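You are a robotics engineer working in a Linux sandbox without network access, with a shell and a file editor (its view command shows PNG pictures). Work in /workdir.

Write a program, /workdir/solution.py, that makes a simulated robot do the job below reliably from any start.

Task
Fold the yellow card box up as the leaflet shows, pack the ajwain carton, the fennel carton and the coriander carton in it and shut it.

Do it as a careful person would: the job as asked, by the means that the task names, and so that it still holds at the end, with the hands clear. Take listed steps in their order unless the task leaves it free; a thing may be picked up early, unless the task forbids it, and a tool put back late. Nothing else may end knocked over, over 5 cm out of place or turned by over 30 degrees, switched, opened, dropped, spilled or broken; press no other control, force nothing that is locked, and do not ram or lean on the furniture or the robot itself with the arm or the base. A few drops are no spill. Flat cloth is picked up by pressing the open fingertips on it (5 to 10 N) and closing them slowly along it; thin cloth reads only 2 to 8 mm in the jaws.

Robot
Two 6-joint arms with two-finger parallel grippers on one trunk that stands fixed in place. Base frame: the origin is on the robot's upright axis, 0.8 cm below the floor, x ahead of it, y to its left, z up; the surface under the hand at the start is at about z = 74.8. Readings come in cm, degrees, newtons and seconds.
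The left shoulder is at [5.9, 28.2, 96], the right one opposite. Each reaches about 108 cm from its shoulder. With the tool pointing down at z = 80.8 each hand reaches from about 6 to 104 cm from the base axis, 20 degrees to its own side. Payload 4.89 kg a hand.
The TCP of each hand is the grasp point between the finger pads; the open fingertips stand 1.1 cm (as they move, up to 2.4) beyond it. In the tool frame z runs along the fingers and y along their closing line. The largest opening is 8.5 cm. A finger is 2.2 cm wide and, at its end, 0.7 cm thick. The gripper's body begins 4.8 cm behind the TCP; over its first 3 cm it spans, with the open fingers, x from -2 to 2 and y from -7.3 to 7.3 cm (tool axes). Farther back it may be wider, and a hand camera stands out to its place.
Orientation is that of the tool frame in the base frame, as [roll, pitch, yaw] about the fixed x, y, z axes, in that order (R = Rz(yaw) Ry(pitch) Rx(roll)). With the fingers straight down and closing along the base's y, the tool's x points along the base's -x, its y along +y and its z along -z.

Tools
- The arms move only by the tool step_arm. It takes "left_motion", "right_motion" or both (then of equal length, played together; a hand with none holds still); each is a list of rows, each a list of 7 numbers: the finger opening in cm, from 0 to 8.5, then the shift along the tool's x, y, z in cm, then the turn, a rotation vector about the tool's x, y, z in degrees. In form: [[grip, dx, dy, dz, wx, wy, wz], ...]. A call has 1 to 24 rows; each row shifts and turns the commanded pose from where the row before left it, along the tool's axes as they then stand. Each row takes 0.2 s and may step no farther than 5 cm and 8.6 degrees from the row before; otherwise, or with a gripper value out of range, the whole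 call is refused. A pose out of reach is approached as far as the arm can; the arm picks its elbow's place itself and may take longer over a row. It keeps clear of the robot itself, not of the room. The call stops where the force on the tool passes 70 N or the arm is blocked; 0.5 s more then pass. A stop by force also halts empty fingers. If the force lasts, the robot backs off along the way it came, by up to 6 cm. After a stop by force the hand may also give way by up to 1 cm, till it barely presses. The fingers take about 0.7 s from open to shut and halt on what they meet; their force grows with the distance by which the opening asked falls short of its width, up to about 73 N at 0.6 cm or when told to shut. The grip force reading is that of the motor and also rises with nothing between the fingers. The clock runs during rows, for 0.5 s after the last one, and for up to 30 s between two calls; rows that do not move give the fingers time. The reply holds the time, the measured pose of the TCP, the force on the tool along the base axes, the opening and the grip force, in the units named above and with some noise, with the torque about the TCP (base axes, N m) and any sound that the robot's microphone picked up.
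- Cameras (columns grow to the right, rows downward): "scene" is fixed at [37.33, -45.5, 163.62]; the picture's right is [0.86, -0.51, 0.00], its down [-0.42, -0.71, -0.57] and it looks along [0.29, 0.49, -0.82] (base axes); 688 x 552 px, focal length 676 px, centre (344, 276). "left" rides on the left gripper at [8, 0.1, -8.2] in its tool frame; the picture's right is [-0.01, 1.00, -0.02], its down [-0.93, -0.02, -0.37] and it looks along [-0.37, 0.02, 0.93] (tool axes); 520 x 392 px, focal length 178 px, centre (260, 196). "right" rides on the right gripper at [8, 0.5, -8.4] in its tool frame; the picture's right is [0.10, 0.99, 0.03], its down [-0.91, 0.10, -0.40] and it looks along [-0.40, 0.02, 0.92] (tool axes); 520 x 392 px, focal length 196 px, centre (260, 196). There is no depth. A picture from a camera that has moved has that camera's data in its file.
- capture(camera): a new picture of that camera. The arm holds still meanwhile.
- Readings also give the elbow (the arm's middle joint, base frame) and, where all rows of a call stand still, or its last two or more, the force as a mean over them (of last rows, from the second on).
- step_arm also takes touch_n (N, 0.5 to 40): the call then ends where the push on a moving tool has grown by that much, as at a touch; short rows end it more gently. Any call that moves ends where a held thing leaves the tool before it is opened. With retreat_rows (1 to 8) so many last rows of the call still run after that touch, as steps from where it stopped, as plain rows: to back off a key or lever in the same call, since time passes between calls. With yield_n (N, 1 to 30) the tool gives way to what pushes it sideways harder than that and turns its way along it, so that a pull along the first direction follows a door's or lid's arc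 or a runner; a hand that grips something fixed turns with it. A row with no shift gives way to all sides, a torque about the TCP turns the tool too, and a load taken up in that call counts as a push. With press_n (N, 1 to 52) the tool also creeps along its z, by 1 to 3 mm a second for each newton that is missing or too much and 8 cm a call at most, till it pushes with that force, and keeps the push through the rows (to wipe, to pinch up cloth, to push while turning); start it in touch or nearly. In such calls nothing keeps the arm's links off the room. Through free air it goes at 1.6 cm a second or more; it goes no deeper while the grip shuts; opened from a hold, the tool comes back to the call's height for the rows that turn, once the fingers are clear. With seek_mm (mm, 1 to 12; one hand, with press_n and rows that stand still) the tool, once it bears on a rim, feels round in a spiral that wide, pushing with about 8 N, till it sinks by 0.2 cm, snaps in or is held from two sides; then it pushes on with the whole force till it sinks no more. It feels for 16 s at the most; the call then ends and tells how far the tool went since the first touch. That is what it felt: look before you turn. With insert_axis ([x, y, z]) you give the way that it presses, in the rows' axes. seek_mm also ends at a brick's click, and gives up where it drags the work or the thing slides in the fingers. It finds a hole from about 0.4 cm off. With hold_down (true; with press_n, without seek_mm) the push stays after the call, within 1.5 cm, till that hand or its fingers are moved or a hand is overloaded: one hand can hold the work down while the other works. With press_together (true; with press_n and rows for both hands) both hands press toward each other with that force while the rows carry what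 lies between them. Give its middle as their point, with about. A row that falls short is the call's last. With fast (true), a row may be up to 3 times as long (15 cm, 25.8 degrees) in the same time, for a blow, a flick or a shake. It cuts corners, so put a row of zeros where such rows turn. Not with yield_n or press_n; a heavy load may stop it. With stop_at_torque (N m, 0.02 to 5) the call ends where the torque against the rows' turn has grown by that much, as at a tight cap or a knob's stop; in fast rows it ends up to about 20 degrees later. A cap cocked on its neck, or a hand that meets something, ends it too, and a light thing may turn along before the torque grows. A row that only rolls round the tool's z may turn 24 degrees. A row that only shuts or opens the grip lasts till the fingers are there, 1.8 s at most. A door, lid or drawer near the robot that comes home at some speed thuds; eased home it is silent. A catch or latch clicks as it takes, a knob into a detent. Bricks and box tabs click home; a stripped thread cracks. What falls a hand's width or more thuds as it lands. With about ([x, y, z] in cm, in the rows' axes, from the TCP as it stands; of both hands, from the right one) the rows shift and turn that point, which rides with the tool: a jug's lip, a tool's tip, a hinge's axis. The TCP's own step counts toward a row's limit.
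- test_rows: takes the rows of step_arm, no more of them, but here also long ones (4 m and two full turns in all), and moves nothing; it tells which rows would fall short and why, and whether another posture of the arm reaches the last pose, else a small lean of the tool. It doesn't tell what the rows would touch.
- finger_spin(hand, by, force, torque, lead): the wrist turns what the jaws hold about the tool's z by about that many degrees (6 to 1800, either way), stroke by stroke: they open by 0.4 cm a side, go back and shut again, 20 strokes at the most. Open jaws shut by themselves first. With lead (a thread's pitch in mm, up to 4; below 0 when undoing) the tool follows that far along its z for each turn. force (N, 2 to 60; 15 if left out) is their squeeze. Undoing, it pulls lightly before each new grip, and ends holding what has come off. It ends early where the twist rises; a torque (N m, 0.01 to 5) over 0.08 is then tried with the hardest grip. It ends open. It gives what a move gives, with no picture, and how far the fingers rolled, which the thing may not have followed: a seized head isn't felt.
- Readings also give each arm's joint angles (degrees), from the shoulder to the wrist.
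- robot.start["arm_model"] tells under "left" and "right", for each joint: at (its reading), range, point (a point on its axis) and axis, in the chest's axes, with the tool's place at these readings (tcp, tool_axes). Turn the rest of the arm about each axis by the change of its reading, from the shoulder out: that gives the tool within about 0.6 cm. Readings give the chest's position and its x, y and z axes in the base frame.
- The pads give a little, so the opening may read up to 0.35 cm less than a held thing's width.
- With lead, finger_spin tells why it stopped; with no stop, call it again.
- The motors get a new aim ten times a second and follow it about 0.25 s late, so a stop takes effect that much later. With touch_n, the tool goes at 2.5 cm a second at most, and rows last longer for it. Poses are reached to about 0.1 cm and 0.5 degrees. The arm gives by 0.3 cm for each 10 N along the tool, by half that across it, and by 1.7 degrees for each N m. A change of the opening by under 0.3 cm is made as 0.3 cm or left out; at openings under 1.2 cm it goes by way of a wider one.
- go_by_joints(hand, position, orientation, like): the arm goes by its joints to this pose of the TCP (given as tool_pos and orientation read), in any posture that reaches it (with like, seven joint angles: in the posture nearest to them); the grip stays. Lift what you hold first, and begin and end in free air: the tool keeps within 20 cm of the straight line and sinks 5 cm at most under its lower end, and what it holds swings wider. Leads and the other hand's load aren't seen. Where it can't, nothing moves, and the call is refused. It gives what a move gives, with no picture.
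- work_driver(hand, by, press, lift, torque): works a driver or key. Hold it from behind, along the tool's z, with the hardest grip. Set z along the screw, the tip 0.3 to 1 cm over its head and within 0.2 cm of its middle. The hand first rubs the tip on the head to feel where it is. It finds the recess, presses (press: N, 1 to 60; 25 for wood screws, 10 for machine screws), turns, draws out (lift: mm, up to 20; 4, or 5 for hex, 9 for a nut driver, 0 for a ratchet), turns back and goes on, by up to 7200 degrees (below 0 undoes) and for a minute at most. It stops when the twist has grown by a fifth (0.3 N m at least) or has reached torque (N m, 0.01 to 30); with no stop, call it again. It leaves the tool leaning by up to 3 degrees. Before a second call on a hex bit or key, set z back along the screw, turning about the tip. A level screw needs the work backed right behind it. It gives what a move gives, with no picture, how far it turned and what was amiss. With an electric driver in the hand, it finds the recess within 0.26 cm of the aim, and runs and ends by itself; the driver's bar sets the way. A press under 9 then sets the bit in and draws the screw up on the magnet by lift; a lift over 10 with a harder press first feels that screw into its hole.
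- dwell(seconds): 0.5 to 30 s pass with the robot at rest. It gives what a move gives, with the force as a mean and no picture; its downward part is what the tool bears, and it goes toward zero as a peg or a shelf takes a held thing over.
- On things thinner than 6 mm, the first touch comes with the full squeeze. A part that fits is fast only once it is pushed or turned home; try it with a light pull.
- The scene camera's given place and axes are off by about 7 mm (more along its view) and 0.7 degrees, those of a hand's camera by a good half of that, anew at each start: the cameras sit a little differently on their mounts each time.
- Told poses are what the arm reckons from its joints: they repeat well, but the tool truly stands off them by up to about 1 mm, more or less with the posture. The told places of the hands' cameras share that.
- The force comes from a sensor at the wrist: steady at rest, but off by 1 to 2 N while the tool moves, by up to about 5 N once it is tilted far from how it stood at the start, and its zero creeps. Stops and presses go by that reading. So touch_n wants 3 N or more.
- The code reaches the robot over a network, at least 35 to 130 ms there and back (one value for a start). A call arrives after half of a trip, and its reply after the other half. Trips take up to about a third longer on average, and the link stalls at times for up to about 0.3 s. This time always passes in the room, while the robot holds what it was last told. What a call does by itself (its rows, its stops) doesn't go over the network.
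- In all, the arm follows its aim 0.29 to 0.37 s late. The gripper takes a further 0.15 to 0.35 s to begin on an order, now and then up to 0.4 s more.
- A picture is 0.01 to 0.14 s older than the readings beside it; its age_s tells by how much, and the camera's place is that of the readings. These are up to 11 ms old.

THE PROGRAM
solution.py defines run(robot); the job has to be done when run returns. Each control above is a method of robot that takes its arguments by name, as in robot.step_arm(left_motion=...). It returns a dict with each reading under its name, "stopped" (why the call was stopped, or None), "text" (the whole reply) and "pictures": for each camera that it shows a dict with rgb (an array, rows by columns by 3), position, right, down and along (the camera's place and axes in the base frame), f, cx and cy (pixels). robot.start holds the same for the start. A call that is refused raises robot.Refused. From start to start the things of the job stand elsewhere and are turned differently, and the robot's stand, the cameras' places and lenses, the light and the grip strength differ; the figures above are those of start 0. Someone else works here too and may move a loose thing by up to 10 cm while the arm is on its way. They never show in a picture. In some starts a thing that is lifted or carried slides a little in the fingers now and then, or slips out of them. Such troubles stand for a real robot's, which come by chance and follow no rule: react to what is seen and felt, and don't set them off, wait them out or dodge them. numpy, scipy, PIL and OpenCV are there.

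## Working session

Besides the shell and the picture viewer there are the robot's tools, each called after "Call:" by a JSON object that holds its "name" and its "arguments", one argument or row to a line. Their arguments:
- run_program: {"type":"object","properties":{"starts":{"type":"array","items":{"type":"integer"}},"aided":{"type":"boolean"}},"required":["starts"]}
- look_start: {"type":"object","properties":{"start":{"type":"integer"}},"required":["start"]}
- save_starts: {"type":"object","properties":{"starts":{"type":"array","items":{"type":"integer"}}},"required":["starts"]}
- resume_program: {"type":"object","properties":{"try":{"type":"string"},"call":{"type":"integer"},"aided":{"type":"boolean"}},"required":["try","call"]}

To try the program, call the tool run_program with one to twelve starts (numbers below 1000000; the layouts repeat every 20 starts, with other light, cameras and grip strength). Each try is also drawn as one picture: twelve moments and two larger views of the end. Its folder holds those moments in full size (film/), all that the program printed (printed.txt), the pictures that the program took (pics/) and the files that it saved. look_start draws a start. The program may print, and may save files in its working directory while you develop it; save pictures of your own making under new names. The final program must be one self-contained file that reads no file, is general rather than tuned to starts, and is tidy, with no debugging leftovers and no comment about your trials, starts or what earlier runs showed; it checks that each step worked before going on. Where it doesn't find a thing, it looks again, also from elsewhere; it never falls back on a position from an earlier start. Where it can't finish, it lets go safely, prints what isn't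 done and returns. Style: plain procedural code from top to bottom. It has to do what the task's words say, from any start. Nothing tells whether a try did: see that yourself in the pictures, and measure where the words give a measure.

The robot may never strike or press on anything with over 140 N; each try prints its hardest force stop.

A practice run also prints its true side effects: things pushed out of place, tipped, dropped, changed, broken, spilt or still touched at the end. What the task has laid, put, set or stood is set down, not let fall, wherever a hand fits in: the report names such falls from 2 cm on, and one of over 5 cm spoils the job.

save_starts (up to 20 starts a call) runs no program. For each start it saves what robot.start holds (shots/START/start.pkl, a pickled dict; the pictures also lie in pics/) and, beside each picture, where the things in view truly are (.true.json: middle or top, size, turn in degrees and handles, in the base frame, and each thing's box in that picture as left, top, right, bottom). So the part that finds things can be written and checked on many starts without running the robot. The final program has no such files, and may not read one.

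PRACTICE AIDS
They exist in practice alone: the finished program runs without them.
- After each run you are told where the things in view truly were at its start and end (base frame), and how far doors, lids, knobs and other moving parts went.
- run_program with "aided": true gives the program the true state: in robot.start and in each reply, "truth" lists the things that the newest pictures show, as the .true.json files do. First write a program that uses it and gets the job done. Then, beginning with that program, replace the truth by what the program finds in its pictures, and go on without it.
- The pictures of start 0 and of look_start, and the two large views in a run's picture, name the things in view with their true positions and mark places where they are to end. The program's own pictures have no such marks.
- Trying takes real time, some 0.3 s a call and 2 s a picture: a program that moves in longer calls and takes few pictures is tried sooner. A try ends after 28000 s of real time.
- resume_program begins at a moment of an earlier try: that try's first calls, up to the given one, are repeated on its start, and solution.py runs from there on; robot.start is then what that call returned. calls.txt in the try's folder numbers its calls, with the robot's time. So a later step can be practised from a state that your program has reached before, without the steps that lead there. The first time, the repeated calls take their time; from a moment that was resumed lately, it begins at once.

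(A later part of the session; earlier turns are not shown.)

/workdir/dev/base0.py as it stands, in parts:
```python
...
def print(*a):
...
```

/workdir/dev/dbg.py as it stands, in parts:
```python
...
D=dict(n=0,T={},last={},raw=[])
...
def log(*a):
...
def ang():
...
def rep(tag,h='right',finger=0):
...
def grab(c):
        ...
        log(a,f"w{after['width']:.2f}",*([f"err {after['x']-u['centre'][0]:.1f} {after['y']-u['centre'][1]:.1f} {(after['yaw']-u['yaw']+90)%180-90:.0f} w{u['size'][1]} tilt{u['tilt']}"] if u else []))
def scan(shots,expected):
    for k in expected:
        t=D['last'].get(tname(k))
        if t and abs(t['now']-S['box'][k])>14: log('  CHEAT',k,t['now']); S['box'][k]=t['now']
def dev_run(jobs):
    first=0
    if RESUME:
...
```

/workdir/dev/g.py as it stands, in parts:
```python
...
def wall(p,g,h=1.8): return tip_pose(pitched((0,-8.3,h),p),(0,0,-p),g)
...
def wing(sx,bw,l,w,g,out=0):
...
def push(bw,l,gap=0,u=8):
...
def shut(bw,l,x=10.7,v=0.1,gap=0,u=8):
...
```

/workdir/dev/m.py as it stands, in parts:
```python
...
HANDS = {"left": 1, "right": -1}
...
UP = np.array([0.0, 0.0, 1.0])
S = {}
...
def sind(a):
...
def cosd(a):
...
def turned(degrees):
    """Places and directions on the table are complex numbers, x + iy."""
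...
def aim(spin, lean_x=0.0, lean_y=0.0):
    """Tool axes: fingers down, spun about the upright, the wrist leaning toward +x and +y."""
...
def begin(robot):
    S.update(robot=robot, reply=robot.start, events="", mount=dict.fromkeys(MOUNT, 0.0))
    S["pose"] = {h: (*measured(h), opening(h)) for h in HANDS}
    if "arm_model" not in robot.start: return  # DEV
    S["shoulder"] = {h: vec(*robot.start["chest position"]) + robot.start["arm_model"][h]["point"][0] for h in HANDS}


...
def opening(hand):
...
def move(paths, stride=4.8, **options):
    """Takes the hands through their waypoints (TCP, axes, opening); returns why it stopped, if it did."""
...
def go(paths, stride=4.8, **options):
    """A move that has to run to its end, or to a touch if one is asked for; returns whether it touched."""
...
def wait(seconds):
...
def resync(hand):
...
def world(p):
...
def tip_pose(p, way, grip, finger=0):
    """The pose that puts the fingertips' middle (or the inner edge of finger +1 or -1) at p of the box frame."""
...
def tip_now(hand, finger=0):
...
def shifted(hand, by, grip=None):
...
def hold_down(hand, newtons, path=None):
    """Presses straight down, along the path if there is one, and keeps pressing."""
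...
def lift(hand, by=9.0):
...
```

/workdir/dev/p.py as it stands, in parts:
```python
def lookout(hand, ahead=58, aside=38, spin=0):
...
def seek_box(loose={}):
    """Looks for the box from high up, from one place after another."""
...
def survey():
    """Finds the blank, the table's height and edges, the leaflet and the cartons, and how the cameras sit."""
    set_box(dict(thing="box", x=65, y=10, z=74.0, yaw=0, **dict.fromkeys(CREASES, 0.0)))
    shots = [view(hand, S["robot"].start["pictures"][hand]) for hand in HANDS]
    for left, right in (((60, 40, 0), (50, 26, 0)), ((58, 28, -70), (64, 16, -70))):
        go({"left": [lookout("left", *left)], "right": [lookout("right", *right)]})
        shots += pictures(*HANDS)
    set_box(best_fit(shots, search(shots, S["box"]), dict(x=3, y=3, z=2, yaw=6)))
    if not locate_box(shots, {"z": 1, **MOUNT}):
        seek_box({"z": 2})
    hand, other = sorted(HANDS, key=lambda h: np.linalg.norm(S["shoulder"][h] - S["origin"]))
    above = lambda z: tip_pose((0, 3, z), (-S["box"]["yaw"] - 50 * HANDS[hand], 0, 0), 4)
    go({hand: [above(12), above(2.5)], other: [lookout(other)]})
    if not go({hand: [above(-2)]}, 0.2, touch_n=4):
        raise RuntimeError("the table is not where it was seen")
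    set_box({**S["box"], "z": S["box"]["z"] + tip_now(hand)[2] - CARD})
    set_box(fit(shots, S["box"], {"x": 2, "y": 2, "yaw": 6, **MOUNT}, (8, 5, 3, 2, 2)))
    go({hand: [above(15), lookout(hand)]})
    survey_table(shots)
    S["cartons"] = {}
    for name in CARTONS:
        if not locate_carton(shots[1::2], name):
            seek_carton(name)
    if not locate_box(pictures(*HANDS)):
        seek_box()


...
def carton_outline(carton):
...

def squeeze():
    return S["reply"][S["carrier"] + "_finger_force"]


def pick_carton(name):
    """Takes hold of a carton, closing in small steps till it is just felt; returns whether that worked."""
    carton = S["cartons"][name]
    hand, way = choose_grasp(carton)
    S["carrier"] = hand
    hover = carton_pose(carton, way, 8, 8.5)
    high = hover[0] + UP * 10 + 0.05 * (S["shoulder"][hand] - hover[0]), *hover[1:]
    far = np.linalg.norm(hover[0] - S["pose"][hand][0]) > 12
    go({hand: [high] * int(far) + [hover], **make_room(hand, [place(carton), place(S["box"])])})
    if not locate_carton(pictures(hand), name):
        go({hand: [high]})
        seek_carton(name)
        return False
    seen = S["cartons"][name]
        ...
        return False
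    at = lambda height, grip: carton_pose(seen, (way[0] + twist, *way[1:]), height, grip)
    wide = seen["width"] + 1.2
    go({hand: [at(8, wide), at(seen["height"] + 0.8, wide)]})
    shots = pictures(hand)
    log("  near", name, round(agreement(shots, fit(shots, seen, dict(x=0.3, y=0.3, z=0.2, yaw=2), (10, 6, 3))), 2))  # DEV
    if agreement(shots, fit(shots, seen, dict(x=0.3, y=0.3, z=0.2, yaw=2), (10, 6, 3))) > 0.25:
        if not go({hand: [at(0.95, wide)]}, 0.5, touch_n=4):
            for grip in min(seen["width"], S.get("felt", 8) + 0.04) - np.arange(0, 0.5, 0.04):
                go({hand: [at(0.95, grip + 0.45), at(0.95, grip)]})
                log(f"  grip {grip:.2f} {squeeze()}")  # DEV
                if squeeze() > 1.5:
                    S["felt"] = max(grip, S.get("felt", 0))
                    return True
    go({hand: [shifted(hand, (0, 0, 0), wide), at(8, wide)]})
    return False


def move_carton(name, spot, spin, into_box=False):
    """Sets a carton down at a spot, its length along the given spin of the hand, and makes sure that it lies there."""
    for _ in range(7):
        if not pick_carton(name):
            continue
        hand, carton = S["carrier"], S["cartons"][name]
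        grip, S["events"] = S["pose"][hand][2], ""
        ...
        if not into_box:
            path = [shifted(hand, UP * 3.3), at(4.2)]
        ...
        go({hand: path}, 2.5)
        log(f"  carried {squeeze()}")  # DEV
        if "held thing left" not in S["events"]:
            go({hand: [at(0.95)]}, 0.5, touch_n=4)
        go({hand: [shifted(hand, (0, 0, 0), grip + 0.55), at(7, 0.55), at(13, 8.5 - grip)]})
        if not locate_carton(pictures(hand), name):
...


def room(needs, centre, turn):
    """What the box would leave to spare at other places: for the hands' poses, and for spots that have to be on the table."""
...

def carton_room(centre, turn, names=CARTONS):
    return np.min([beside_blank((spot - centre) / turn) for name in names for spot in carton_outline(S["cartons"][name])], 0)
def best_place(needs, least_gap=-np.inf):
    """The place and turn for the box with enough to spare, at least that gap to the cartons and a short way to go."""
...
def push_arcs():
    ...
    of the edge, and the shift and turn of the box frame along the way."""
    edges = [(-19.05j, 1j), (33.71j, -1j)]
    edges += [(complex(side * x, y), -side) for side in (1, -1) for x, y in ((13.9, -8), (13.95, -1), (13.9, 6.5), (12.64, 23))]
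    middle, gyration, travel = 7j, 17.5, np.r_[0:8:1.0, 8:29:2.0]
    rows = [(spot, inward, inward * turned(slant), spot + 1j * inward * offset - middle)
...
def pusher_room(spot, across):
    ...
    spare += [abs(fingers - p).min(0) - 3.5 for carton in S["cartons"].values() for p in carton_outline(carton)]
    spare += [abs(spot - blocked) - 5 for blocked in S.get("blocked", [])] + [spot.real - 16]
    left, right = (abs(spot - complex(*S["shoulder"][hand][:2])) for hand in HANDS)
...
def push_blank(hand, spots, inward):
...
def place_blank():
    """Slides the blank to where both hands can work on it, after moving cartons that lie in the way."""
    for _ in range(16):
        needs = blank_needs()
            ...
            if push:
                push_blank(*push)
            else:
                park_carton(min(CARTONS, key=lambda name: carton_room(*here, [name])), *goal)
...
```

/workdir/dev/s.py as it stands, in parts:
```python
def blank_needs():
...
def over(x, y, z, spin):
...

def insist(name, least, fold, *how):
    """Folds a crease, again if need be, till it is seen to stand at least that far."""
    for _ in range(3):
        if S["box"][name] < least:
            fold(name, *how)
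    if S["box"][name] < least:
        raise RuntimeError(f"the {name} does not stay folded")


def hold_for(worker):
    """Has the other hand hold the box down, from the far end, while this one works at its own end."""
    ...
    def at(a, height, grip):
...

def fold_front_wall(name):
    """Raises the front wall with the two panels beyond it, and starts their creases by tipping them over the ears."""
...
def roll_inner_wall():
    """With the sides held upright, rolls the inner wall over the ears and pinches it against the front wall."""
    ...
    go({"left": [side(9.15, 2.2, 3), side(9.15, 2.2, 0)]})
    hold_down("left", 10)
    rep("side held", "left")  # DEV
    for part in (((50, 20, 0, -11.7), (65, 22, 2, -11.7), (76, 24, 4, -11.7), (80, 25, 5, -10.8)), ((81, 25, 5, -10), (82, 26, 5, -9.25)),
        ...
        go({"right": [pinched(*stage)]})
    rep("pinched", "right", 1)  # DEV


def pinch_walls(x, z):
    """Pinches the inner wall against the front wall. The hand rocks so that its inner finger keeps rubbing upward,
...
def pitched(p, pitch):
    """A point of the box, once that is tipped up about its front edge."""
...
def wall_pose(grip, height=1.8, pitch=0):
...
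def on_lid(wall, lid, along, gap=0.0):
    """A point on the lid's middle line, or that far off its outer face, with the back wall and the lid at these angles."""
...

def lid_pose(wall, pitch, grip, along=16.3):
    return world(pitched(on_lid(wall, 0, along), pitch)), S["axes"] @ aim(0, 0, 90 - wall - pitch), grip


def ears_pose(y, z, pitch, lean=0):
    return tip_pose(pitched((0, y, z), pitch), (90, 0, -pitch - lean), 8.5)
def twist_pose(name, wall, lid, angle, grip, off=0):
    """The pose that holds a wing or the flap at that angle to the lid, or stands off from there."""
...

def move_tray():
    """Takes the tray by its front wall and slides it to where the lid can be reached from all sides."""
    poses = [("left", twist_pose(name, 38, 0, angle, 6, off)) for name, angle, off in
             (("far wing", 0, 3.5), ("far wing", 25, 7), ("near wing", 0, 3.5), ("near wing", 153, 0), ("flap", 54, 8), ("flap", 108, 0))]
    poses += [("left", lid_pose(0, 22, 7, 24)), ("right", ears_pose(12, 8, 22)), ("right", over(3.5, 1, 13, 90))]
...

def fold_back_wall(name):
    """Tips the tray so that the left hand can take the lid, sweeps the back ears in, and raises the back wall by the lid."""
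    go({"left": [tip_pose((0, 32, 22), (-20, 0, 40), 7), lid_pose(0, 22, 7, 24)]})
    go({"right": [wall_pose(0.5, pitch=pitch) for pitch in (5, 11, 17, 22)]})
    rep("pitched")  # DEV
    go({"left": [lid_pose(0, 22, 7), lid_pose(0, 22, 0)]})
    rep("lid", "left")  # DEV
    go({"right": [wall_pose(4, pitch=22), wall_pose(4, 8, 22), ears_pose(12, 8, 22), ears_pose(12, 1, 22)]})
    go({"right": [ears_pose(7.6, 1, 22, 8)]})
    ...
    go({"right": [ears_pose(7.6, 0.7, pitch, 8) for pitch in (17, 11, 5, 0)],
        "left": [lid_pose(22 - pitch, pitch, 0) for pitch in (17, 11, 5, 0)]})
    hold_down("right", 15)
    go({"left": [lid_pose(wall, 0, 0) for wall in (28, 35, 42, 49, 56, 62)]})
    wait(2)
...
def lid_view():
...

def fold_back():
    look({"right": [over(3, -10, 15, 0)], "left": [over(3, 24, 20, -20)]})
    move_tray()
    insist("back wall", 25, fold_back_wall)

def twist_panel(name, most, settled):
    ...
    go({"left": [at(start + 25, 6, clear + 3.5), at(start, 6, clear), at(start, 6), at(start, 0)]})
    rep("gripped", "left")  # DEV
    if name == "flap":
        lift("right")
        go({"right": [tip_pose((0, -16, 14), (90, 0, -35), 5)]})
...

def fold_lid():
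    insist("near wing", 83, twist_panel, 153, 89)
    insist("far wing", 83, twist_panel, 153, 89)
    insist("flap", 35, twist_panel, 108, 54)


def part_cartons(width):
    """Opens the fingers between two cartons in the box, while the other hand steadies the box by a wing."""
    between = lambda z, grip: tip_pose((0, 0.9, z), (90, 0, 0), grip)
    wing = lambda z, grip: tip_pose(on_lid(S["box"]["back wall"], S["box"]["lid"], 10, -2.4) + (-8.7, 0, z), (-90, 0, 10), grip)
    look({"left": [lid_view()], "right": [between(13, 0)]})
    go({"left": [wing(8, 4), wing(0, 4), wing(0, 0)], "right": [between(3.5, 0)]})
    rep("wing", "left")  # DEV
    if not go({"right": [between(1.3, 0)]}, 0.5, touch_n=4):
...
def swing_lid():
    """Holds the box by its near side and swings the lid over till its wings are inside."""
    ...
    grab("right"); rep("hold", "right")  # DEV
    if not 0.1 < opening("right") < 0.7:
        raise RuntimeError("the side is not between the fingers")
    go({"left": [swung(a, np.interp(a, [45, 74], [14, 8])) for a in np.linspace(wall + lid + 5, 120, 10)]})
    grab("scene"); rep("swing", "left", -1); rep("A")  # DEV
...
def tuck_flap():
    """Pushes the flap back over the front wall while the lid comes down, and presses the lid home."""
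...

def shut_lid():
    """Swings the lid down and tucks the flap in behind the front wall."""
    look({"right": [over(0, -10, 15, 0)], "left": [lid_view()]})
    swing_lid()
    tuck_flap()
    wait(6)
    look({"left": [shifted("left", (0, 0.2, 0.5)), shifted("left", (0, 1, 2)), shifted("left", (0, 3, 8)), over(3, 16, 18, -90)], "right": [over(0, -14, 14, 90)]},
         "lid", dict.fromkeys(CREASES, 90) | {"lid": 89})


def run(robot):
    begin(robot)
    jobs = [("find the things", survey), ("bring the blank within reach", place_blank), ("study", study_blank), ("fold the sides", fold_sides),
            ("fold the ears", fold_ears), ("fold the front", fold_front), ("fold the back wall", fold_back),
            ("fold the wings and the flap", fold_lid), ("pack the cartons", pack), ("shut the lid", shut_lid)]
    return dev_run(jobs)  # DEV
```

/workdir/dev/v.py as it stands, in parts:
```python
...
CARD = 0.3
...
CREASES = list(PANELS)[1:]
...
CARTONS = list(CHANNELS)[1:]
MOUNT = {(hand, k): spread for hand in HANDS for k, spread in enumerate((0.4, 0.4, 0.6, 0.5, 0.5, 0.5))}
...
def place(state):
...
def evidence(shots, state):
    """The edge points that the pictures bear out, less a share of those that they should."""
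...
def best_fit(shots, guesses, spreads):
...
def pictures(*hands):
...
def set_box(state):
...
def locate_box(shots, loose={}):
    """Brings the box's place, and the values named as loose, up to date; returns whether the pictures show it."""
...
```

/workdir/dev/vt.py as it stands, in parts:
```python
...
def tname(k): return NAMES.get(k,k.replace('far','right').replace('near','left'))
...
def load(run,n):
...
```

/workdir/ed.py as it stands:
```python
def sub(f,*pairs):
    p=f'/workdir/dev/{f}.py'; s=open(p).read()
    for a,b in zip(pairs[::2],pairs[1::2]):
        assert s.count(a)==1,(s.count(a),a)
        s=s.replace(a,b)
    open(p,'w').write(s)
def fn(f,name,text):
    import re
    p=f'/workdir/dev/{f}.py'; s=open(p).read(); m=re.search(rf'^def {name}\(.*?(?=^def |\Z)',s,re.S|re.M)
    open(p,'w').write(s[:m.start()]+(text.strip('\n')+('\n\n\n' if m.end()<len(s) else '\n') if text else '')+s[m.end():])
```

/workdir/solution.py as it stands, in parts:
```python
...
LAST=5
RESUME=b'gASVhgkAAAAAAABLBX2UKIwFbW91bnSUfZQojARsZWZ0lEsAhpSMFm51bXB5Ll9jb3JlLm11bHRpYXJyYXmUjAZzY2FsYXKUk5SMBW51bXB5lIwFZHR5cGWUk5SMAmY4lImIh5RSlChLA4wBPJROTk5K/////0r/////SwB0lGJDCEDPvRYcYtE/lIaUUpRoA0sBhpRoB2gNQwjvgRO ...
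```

```bash
cd /workdir && mkdir -p old/dev3 && cp dev/{m,v,p,s,dbg}.py old/dev3/ && python3 - <<'E'
from ed import *
fn('s','look','''
def resting_angles(crease):
    """The angles at which a crease, and those that bend along with it, may have come to rest."""
    if crease == "front wall":
        return [dict(zip(CREASES, (wall, top, inner))) for wall in (1, 12, 24, 35, 47) for top, inner in ((2, 1), (16, 1), (56, 1), (56, 40))]
    if crease == "lid":
        return [{"back wall": 35 + lid / 3, "lid": lid} for lid in range(1, 60, 8)] + [{"back wall": 88, "lid": lid} for lid in range(20, 96, 12)]
    return [{crease: angle} for angle in range(1, 136, 10)]


def look(paths, crease=None, expected={}):
    """Takes the hands along their paths and sees where the box is and whether the given crease stands as expected, or how else."""
    go(paths)
    shots = pictures(*paths)
    before, guess = S["box"], {**S["box"], **expected}
    others = resting_angles(crease) if crease else [{}]
    bent = [name for name in CREASES if guess[name] not in (0, 90)]
    moving = {name: 5 if name in expected else 3 for name in bent if name in (*expected, "back wall", "lid")}
    moving.update(dict.fromkeys(others[0], 5))
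    loose = {**dict.fromkeys(bent, 2), **moving}
    if crease:
        spreads = {"x": 1, "y": 1, "yaw": 3, **loose}
        likely = best_fit(shots, [guess], spreads)
        other = best_fit(shots, [{**before, **angles} for angles in others], spreads)
        log("  scan", crease, *[f"{[round(s[k]) for k in others[0]]}:{evidence(shots, s):.0f}" for s in (likely, other)])  # DEV
        differs = abs(sum(other[name] - likely[name] for name in others[0])) > 12
        if differs and evidence(shots, other) > evidence(shots, likely) + 8:
            guess, likely = before, other
        guess = {**guess, **{key: likely[key] for key in ("x", "y", "yaw", *moving)}}
    set_box(guess)
    if not locate_box(shots, loose):
        set_box(before)
        raise RuntimeError("the box does not look as it should")
    S["box"].update({name: guess[name] for name in CREASES if name not in moving})
    scan(shots, moving)  # DEV
''')
fn('s','insist','''
def insist(name, least, fold, *how):
    """Folds a crease, again if need be, till it is seen to stand at least that far."""
    for _ in range(4):
        if S["box"][name] < least:
            S["crease"] = name
            fold(name, *how)
    if S["box"][name] < least:
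        raise RuntimeError(f"the {name} does not stay folded")
''')
sub('s','''    rep("pinched", "right", 1)  # DEV
''','''    rep("pinched", "right", 1)  # DEV
    pinch_walls(tip_now("right")[2] + 0.3)
''')
fn('s','pinch_walls','''
def pinch_walls(height):
    """Pinches the inner wall against the front wall. The hand rocks so that its inner finger keeps rubbing upward,
    which helps the tabs over the floor."""

    def rocked(phase, gap, grip):
        return tip_pose((-2.7, -8.85 + gap / 2, height), (9 * cosd(phase), 10 * sind(phase) - 6, 0), grip)

    grip = S["pose"]["right"][2]
    go({"right": [rocked(-70, grip, grip)]})
    for phase in range(0, 3000, 90):
        grip = max(opening("right") - 0.6, 0.5)
        go({"right": [rocked(a, max(grip + 0.3, 1), grip) for a in (phase - 45, phase)]})
        if phase % 180 and opening("right") < 1.1:
            rep(f"shut {phase}", "right", 1)  # DEV
            go({"right": [shifted("right", (0, 0, 0), 4), tip_pose((-2.7, -8.3, 9), (0, 0, 0), 4)]})
            return
    raise RuntimeError("the inner wall sticks on the floor")
''')
fn('s','fold_front','''
def press_tabs():
    """Presses on the wall's top, harder each time, till the inner wall's two tabs have clicked into the floor."""
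    for x, depth in ((0, 3.9), (-4, 3.5), (2, 3.2), (-1, 2.9)):
        if x:
            go({"right": [tip_pose((-2.7, -8.85 + grip / 2, z), (0, 0, 0), grip + 1) for z, grip in ((9, 2), (1.8, 2), (1.8, 1))]})
            pinch_walls(1.8)
        go({"right": [tip_pose((x, -8, z), (0, 0, 0), 0) for z in (9, 6, 5, depth)]})
        rep("pressed")  # DEV
        go({"right": [tip_pose((x, -8, 9), (0, 0, 0), 0)]})
        if S["events"].count("click") > 1:
            return


def fold_front():
    """Folds the front wall over the ears and locks it."""
    insist("front wall", 25, fold_front_wall)
    if S["box"]["inner wall"] < 90:
        S["events"] = ""
        roll_inner_wall()
        S["box"].update(dict.fromkeys(CREASES[:3] + ["near side", "far side", "near front ear", "far front ear"], 90))
    press_tabs()
    if "click" not in S["events"]:
        raise RuntimeError("the tabs of the inner wall do not click home")
    S["crease"] = None
    resync("left")
    go({"left": [shifted("left", (0, 0, 0), 4), shifted("left", (0, 2, 8), 4)]})
'''.replace('< 90:','< 75:'))
fn('s','lid_pose','''
def lid_pose(wall, pitch, grip, along=16.3):
    lid = S["box"]["lid"]
    return world(pitched(on_lid(wall, lid, along), pitch)), S["axes"] @ aim(0, 0, 90 - wall - lid - pitch), grip
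''')
fn('s','move_tray','''
def tray_needs():
    twists = (("far wing", 0, 3.5), ("far wing", 25, 7), ("near wing", 0, 3.5), ("near wing", 153, 0), ("flap", 54, 8), ("flap", 108, 0))
    poses = [("left", twist_pose(name, 38, 0, angle, 6, off)) for name, angle, off in twists]
    poses += [("left", lid_pose(0, 22, 7, 24)), ("right", ears_pose(12, 8, 22)), ("right", over(3.5, 1, 13, 90))]
    return poses, [-11 - 9j, -11 + 12j, 13 + 28j]


def check_grip(hand, what, thickness=CARD):
    if not thickness * 0.7 - 0.1 < opening(hand) < thickness + 0.4:
        raise RuntimeError(f"the {what} is not between the fingers")


def move_tray():
    """Takes the tray by its front wall and slides it to where the lid can be reached from all sides."""
    look({"right": [over(3, -10, 15, 0)], "left": [over(3, 24, 23, -20)]})
    centre, turn = best_place(tray_needs(), -1)
    log("  tray room", np.round(room_here(tray_needs()), 1), np.round(room(tray_needs(), centre, turn), 1), centre, round(np.angle(turn, deg=True)))  # DEV
    go({"right": [wall_pose(4, 8), wall_pose(4), wall_pose(0.5)]})
    rep("wall")  # DEV
    check_grip("right", "front wall", 1)
    set_box({**S["box"], "x": centre.real, "y": centre.imag, "yaw": np.angle(turn, deg=True)})
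    go({"right": [wall_pose(0.5, 1.9), wall_pose(0.5)], "left": [lid_view()]}, 1.5)
    look({"left": [lid_view()]})
''')
sub('s','''    go({"left": [tip_pose((0, 32, 22), (-20, 0, 40), 7), lid_pose(0, 22, 7, 24)]})
''','''    move_tray()
    start = S["box"][name]
    go({"left": [tip_pose((0, 32, 22), (-20, 0, 40), 7), lid_pose(start, 22, 7, 24)]})
''','''[lid_pose(0, 22, 7), lid_pose(0, 22, 0)]})
    rep("lid", "left")  # DEV
''','''[lid_pose(start, 22, 7), lid_pose(start, 22, 0)]})
    rep("lid", "left")  # DEV
    check_grip("left", "lid")
''',"ears_pose(12, 1, 22)]","ears_pose(12, 1 + 4.5 * sind(start), 22)]",
"lid_pose(22 - pitch, pitch, 0)","lid_pose(start + 22 - pitch, pitch, 0)",
"for wall in (28, 35, 42, 49, 56, 62)]","for wall in np.linspace(start + 28, 62, 6)]",
'''    if not 0.1 < opening("right") < 0.7:
        raise RuntimeError("the side is not between the fingers")
''','''    check_grip("right", "side")
''','''    rep("gripped", "left")  # DEV
''','''    rep("gripped", "left")  # DEV
    check_grip("left", name)
''','''    hold_down("left", 10)
''','''    check_grip("left", "side")
    hold_down("left", 10)
''')
fn('s','fold_back','''
def fold_back():
    insist("back wall", 25, fold_back_wall)
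''')
fn('s','fold_lid','''
def fold_lid():
    if room_here(tray_needs()) < 0:
        lift("right")
        move_tray()
        go({"right": [wall_pose(4), wall_pose(4, 9)]})
    insist("near wing", 80, twist_panel, 153, 89)
    insist("far wing", 80, twist_panel, 153, 89)
    insist("flap", 35, twist_panel, 108, 54)
    S["crease"] = None
''')
fn('s','pack','''
def packed(name):
    spots = (carton_outline(S["cartons"][name]) - place(S["box"])) / turned(S["box"]["yaw"])
    return abs(spots.real).max() < 9.3 and abs(spots.imag).max() < 8.3


def pack():
    """Sets the first two cartons side by side, parts them and sets the third between them."""
    for name, sign in zip(CARTONS, (1, -1, 0)):
        if packed(name):
            continue
        width = S["cartons"][name]["width"]
        if not sign:
            part_cartons(S["felt"].get(width > 3, width))
        move_carton(name, complex(*world((sign * (width / 2 + 1.25), 0.9, 0))[:2]), S["box"]["yaw"] + 90, True)
        look({"left": [lid_view()], "right": [over(0, -2, 13, 90)]})
        if not packed(name):
            raise RuntimeError(f"the {name} carton is not in the box")
''')
sub('s','''    look({"left": [lid_view()], "right": [between(13, 0)]})
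    go({"left": [wing(8, 4), wing(0, 4), wing(0, 0)], "right": [between(3.5, 0)]})
''','''    go({"left": [wing(8, 4), wing(0, 4), wing(0, 0)], "right": [between(12, 0), between(3.5, 0)]})
''')
fn('s','shut_lid','''
def shut_lid():
    """Swings the lid down, tucks the flap in behind the front wall and sees whether it stays there."""
    S["crease"] = "lid"
    look({"right": [over(0, -10, 15, 0)], "left": [lid_view()]})
    if S["box"]["lid"] < 72:
        swing_lid()
        tuck_flap()
        wait(6)
        go({"left": [shifted("left", by) for by in ((0, 0.2, 0.5), (0, 1, 2), (0, 3, 8))] + [lid_view()]})
    else:
        go({"right": [over(0, -5, 11, 90)]})
        go({"right": [over(0, -5, 4.8, 90)]}, touch_n=20)
        lift("right")
    wait(5)
    look({"left": [lid_view()], "right": [over(0, -14, 14, 90)]}, "lid", {"back wall": 88, "lid": 92, "flap": 87})
    if S["box"]["back wall"] + S["box"]["lid"] < 175:
        S["box"]["flap"] = 50
        raise RuntimeError("the lid does not stay shut")


def let_go():
    """Sets down a carton that is still held, opens the hands and draws them back, the higher one first."""
    for hand in sorted(HANDS, key=lambda h: -tip_now(h)[2]):
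        try:
            resync(hand)
            if S["carrier"] == hand:
                S["carrier"] = None
                move({hand: [shifted(hand, UP * (0.9 - tip_now(hand)[2]))]}, 0.5, touch_n=4)
            if tip_now(hand)[2] < 22:
                p, axes, grip = shifted(hand, (0, 0, 0), min(opening(hand) + 1.5, 8.5))
                back = p - axes[:, 2] * (8 + 12 * np.hypot(*axes[:2, 2]))
                move({hand: [(p, axes, grip), (back, axes, grip), (back + 6 * UP, axes, grip)]})
            move({hand: [lookout(hand)]})
        except (RuntimeError, S["robot"].Refused) as trouble:
            print(f"The {hand} hand can't draw back: {trouble}.")


def review(angle):
    """Finds the box anew, with the cameras turned by that angle, and sees how the crease in work has come to stand."""
    if S["crease"] != "lid":
        seek_box()
    if S["crease"]:
        look({"right": [over(0, -12, 17, angle)], "left": [tip_pose((0, 22, 23), (angle - 90, 0, 10), 8.5)]}, S["crease"])
        if S["box"]["front wall"] < 9 and room_here(blank_needs()) < 0:
            place_blank()


def attempt(words, job):
    """Does a part of the job; after a mishap it lets go, looks again and takes it up from there. Returns whether it got done."""
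    for tries in range(4):
        try:
            if tries:
                review(35 * (tries - 1))
            job()
            return True
        except (RuntimeError, ValueError, S["robot"].Refused) as trouble:
            failed(trouble)  # DEV
            print(f"While trying to {words}: {trouble}.")
            let_go()
    return False
''')
fn('s','run','''
def run(robot):
    begin(robot)
    jobs = {"find the things": survey, "bring the blank within reach": lay_out, "fold the sides": fold_sides,
            "fold the ears": fold_ears, "fold the front wall": fold_front, "fold the back wall": fold_back,
            "fold the wings and the flap": fold_lid, "pack the cartons": pack, "shut the lid": shut_lid}
    for k, words in enumerate(jobs):
        if skip(k + 1, words): continue  # DEV
        if not attempt(words, jobs[words]):
            print("Not done:", ", ".join(list(jobs)[k:]) + ".")
            log("FAIL")  # DEV
            return
    if finish(): return  # DEV
    let_go()
    print("The box is folded, packed and shut.")
''')
sub('m','''events="", mount=dict.fromkeys(MOUNT, 0.0))''','''events="", mount=dict.fromkeys(MOUNT, 0.0),
             cartons={}, felt={}, blocked=[], carrier=None, crease=None)''')
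sub('p','''    S["cartons"] = {}
''','',
'''def squeeze():
    return S["reply"][S["carrier"] + "_finger_force"]
''','''def squeeze(hand):
    return S["reply"][hand + "_finger_force"]
''','''    S["carrier"] = hand
''','','''            for grip in min(seen["width"], S.get("felt", 8) + 0.04) - np.arange(0, 0.5, 0.04):''','''            flat = seen["width"] > 3
            for grip in min(seen["width"], S["felt"].get(flat, 8) + 0.04) - np.arange(0, 0.5, 0.04):''',
'{grip:.2f} {squeeze()}','{grip:.2f} {squeeze(hand)}','carried {squeeze()}','carried {squeeze(hand)}',
'''if squeeze() > 1.5:
                    S["felt"] = max(grip, S.get("felt", 0))
''','''if squeeze(hand) > 1.5:
                    S["felt"][flat], S["carrier"] = max(grip, S["felt"].get(flat, 0)), hand
''','''        go({hand: [shifted(hand, (0, 0, 0), grip + 0.55), at(7''','''        S["carrier"] = None
        go({hand: [shifted(hand, (0, 0, 0), grip + 0.55), at(7''',
'S.get("blocked", [])','S["blocked"]',
'''def carton_room(''','''def room_here(needs):
    return room(needs, place(S["box"]), turned(S["box"]["yaw"]))


def carton_room(''',
'''    edges = [(-19.05j, 1j), (33.71j, -1j)]
    edges += [(complex(side * x, y), -side) for side in (1, -1) for x, y in ((13.9, -8), (13.95, -1), (13.9, 6.5), (12.64, 23))]
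''','''    edges = [(-19.05j, 1j), (33.71j, -1j), (12.64 + 23j, -1), (-12.64 + 23j, 1)]
    for name, side in (("far side", 1), ("near side", -1)):
        if S["box"][name] < 3:
            edges += [(complex(side * 13.92, y), -side) for y in (-8, -1, 6.5)]
''',
'''                push_blank(*push)
''','''                S["blocked"] += [push[1][0], push[1][-1]]
                push_blank(*push)
                del S["blocked"][-2:]
''','''after moving cartons that lie in the way."""''','''after moving cartons that lie in the way.
    The ends of a push that is cut short stay barred for later ones."""''')
fn('dbg','scan','''
def scan(shots,expected):
    for k in expected:
        t=D['last'].get(tname(k))
        if t and abs(t['now']-S['box'][k])>10: log('  WRONG',k,round(S['box'][k]),t['now'])
''')
fn('dbg','dev_run','''
def save(k): pickle.dump((k,{k:v for k,v in S.items() if k not in('robot','reply','events')}),open(f'state{k}.pkl','wb'))
def skip(k,name):
    if RESUME:
        first,st=pickle.loads(base64.b64decode(RESUME)); st.pop('pose')
        if k<first: return True
        if k==first: S.update(st)
    if k>LAST: return True
    log(f"== {k} {name} t={S['reply']['time']}"); save(k)
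def failed(e):
    log('AGAIN',repr(e)[:200],[f'{f.name}:{f.lineno}' for f in traceback.extract_tb(e.__traceback__)][1:]); rep('end','left'); rep('end'); [grab(c) for c in ('left','right','scene')]
def finish():
    log(f"== done t={S['reply']['time']}"); save(LAST+1); grab('scene'); D['ang']={}; log(ang()); return LAST<9
''')
E
./mk; python3 - <<'E'
import json,glob
for s in range(0,40,3):
    T={}
    for f in glob.glob(f'/workdir/shots/{s}/pics/*.true.json'):
        d=json.load(open(f)); d=d['things'] if isinstance(d,dict) else d
        T|={t['name'][:3]:t['size'] for t in d if 'carton' in t['name']}
    print(s,*T.values())
E
grep -h "carried" runs/05[145]_*/log.txt | awk '{printf "%s ",$2}'; echo; grep -h -A1 "scan .* wing" runs/05[14]_*/log.txt | grep look | grep -o "[nf]W[0-9/]*" | tr '\n' ' '
```

```text
0 [8.9, 3.8, 2.2] [8.9, 3.8, 2.2] [8.9, 3.8, 2.2]
3 [9.5, 4.0, 2.4] [9.5, 4.0, 2.4] [9.5, 4.0, 2.4]
6 [9.4, 3.9, 2.2] [9.4, 3.9, 2.2] [9.4, 3.9, 2.2]
9 [10.0, 4.2, 2.1] [10.0, 4.2, 2.1] [10.0, 4.2, 2.1]
12 [10.3, 4.3, 2.1] [10.3, 4.3, 2.1] [10.3, 4.3, 2.1]
15 [9.4, 3.9, 2.2] [9.4, 3.9, 2.2] [9.4, 3.9, 2.2]
18 [9.6, 4.1, 2.0] [9.6, 4.1, 2.0] [9.6, 4.1, 2.0]
21 [9.7, 4.1, 2.0] [9.7, 4.1, 2.0] [9.7, 4.1, 2.0]
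24 [9.1, 3.8, 2.3] [9.1, 3.8, 2.3] [9.1, 3.8, 2.3]
27 [10.2, 4.3, 2.1] [10.2, 4.3, 2.1] [10.2, 4.3, 2.1]
30 [9.6, 4.1, 2.1] [9.6, 4.1, 2.1] [9.6, 4.1, 2.1]
33 [9.7, 4.1, 2.3] [9.7, 4.1, 2.3] [9.7, 4.1, 2.3]
36 [9.1, 3.8, 2.1] [9.1, 3.8, 2.1] [9.1, 3.8, 2.1]
39 [9.7, 4.1, 2.2] [9.7, 4.1, 2.2] [9.7, 4.1, 2.2]
3.6 2.3 5.1 1.6 1.5 2.3 2.8 3.9 2.2 3.2 1.4 2.2 2.3 2.6 2.6 2.2 6.7 4.0 1.8 4.0 2.0 1.5 1.8 1.6 1.8 3.3 3.6 3.5 2.5 4.8 2.4 4.6 1.2 1.3 2.5 2.8 2.3 2.4 1.1 1.5 3.0 3.2 2.0 2.8 1.8 1.4 
nW89/152 fW89/152 nW88/150 fW89/151 nW89/152 fW89/151 nW88/150 fW89/151 nW89/151 fW90/151 nW89/151 fW89/151 nW88/151 fW89/151 nW89/151 fW90/152 nW90/151 fW88/152 nW88/151 fW89/151 
```

```bash
cd /workdir && ls && wc -l dev/*.py solution.py && cat mk sm lg
```

```text
__pycache__
crop.py
dev
ed.py
lg
lk
mk
old
pics
rect.py
runs
sh.py
shots
sm
solution.py
start0
t.py
top.py
v
    68 dev/base0.py
    16 dev/data.py
    66 dev/dbg.py
    30 dev/e1.py
    55 dev/e10.py
    50 dev/e11.py
    31 dev/e12.py
    34 dev/e13.py
    21 dev/e14.py
    17 dev/e15.py
    27 dev/e16.py
    26 dev/e17.py
    30 dev/e18.py
    20 dev/e19.py
    27 dev/e2.py
    25 dev/e20.py
    31 dev/e21.py
    25 dev/e22.py
    33 dev/e23.py
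    21 dev/e24.py
    24 dev/e25.py
    29 dev/e26.py
    19 dev/e27.py
    19 dev/e3.py
    18 dev/e4.py
    17 dev/e5.py
    17 dev/e6.py
    25 dev/e7.py
    30 dev/e8.py
    41 dev/e9.py
    49 dev/f.py
    42 dev/g.py
    52 dev/kin.py
   199 dev/m.py
     7 dev/needs.py
   317 dev/p.py
    19 dev/q.py
    20 dev/r1.py
   592 dev/s.py
     6 dev/t1.py
    29 dev/t2.py
    20 dev/t3.py
    22 dev/t4.py
    25 dev/t5.py
    19 dev/t6.py
    28 dev/t7.py
     9 dev/t8.py
     5 dev/t9.py
   348 dev/v.py
    29 dev/vt.py
  1524 solution.py
  4253 total
#!/usr/bin/env python3
# mk [LAST stage] [run folder, stage to resume at]
import sys,base64,re,py_compile
a=sys.argv[1:]; s=''.join(open(f'/workdir/dev/{f}.py').read() for f in 'm v p s dbg'.split())
s+=f"LAST={a[0] if a else 99}\n"
if len(a)>1:
    s+=f"RESUME={base64.b64encode(open(f'/workdir/runs/{a[1]}/state{a[2]}.pkl','rb').read())!r}\n"
    L=open(f'/workdir/runs/{a[1]}/log.txt').read(); t=float((re.search(rf'== {a[2]} .* t=(.*)',L) or re.search(r'== done t=(.*)',L)).group(1))
    print([l.strip() for l in open(f'/workdir/runs/{a[1]}/calls.txt') if abs(float(l.split()[1])-t)<.06])
else: s+="RESUME=None\n"
open('/workdir/solution.py','w').write(s); py_compile.compile('/workdir/solution.py',doraise=True)
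#!/bin/bash
# sm RUN : one-line summary per start
for d in $(ls -d /workdir/runs/$(printf %03d $1)_* | sort -V); do echo "${d##*_}: $(grep -E 'FAIL|CHEAT|SHORT|AGAIN|== done|STOP' $d/log.txt | grep -v 'held thing left' | grep -v ^SHORT | sed 's/approached as far as the arm can//' | cut -c1-260 | tr '\n' ';')"; done
#!/bin/bash
date; d=$(ls -d /workdir/runs/* | tail -1); echo $d; grep -v "STOP.*changed by as much" $d/log.txt | cut -c1-220
```

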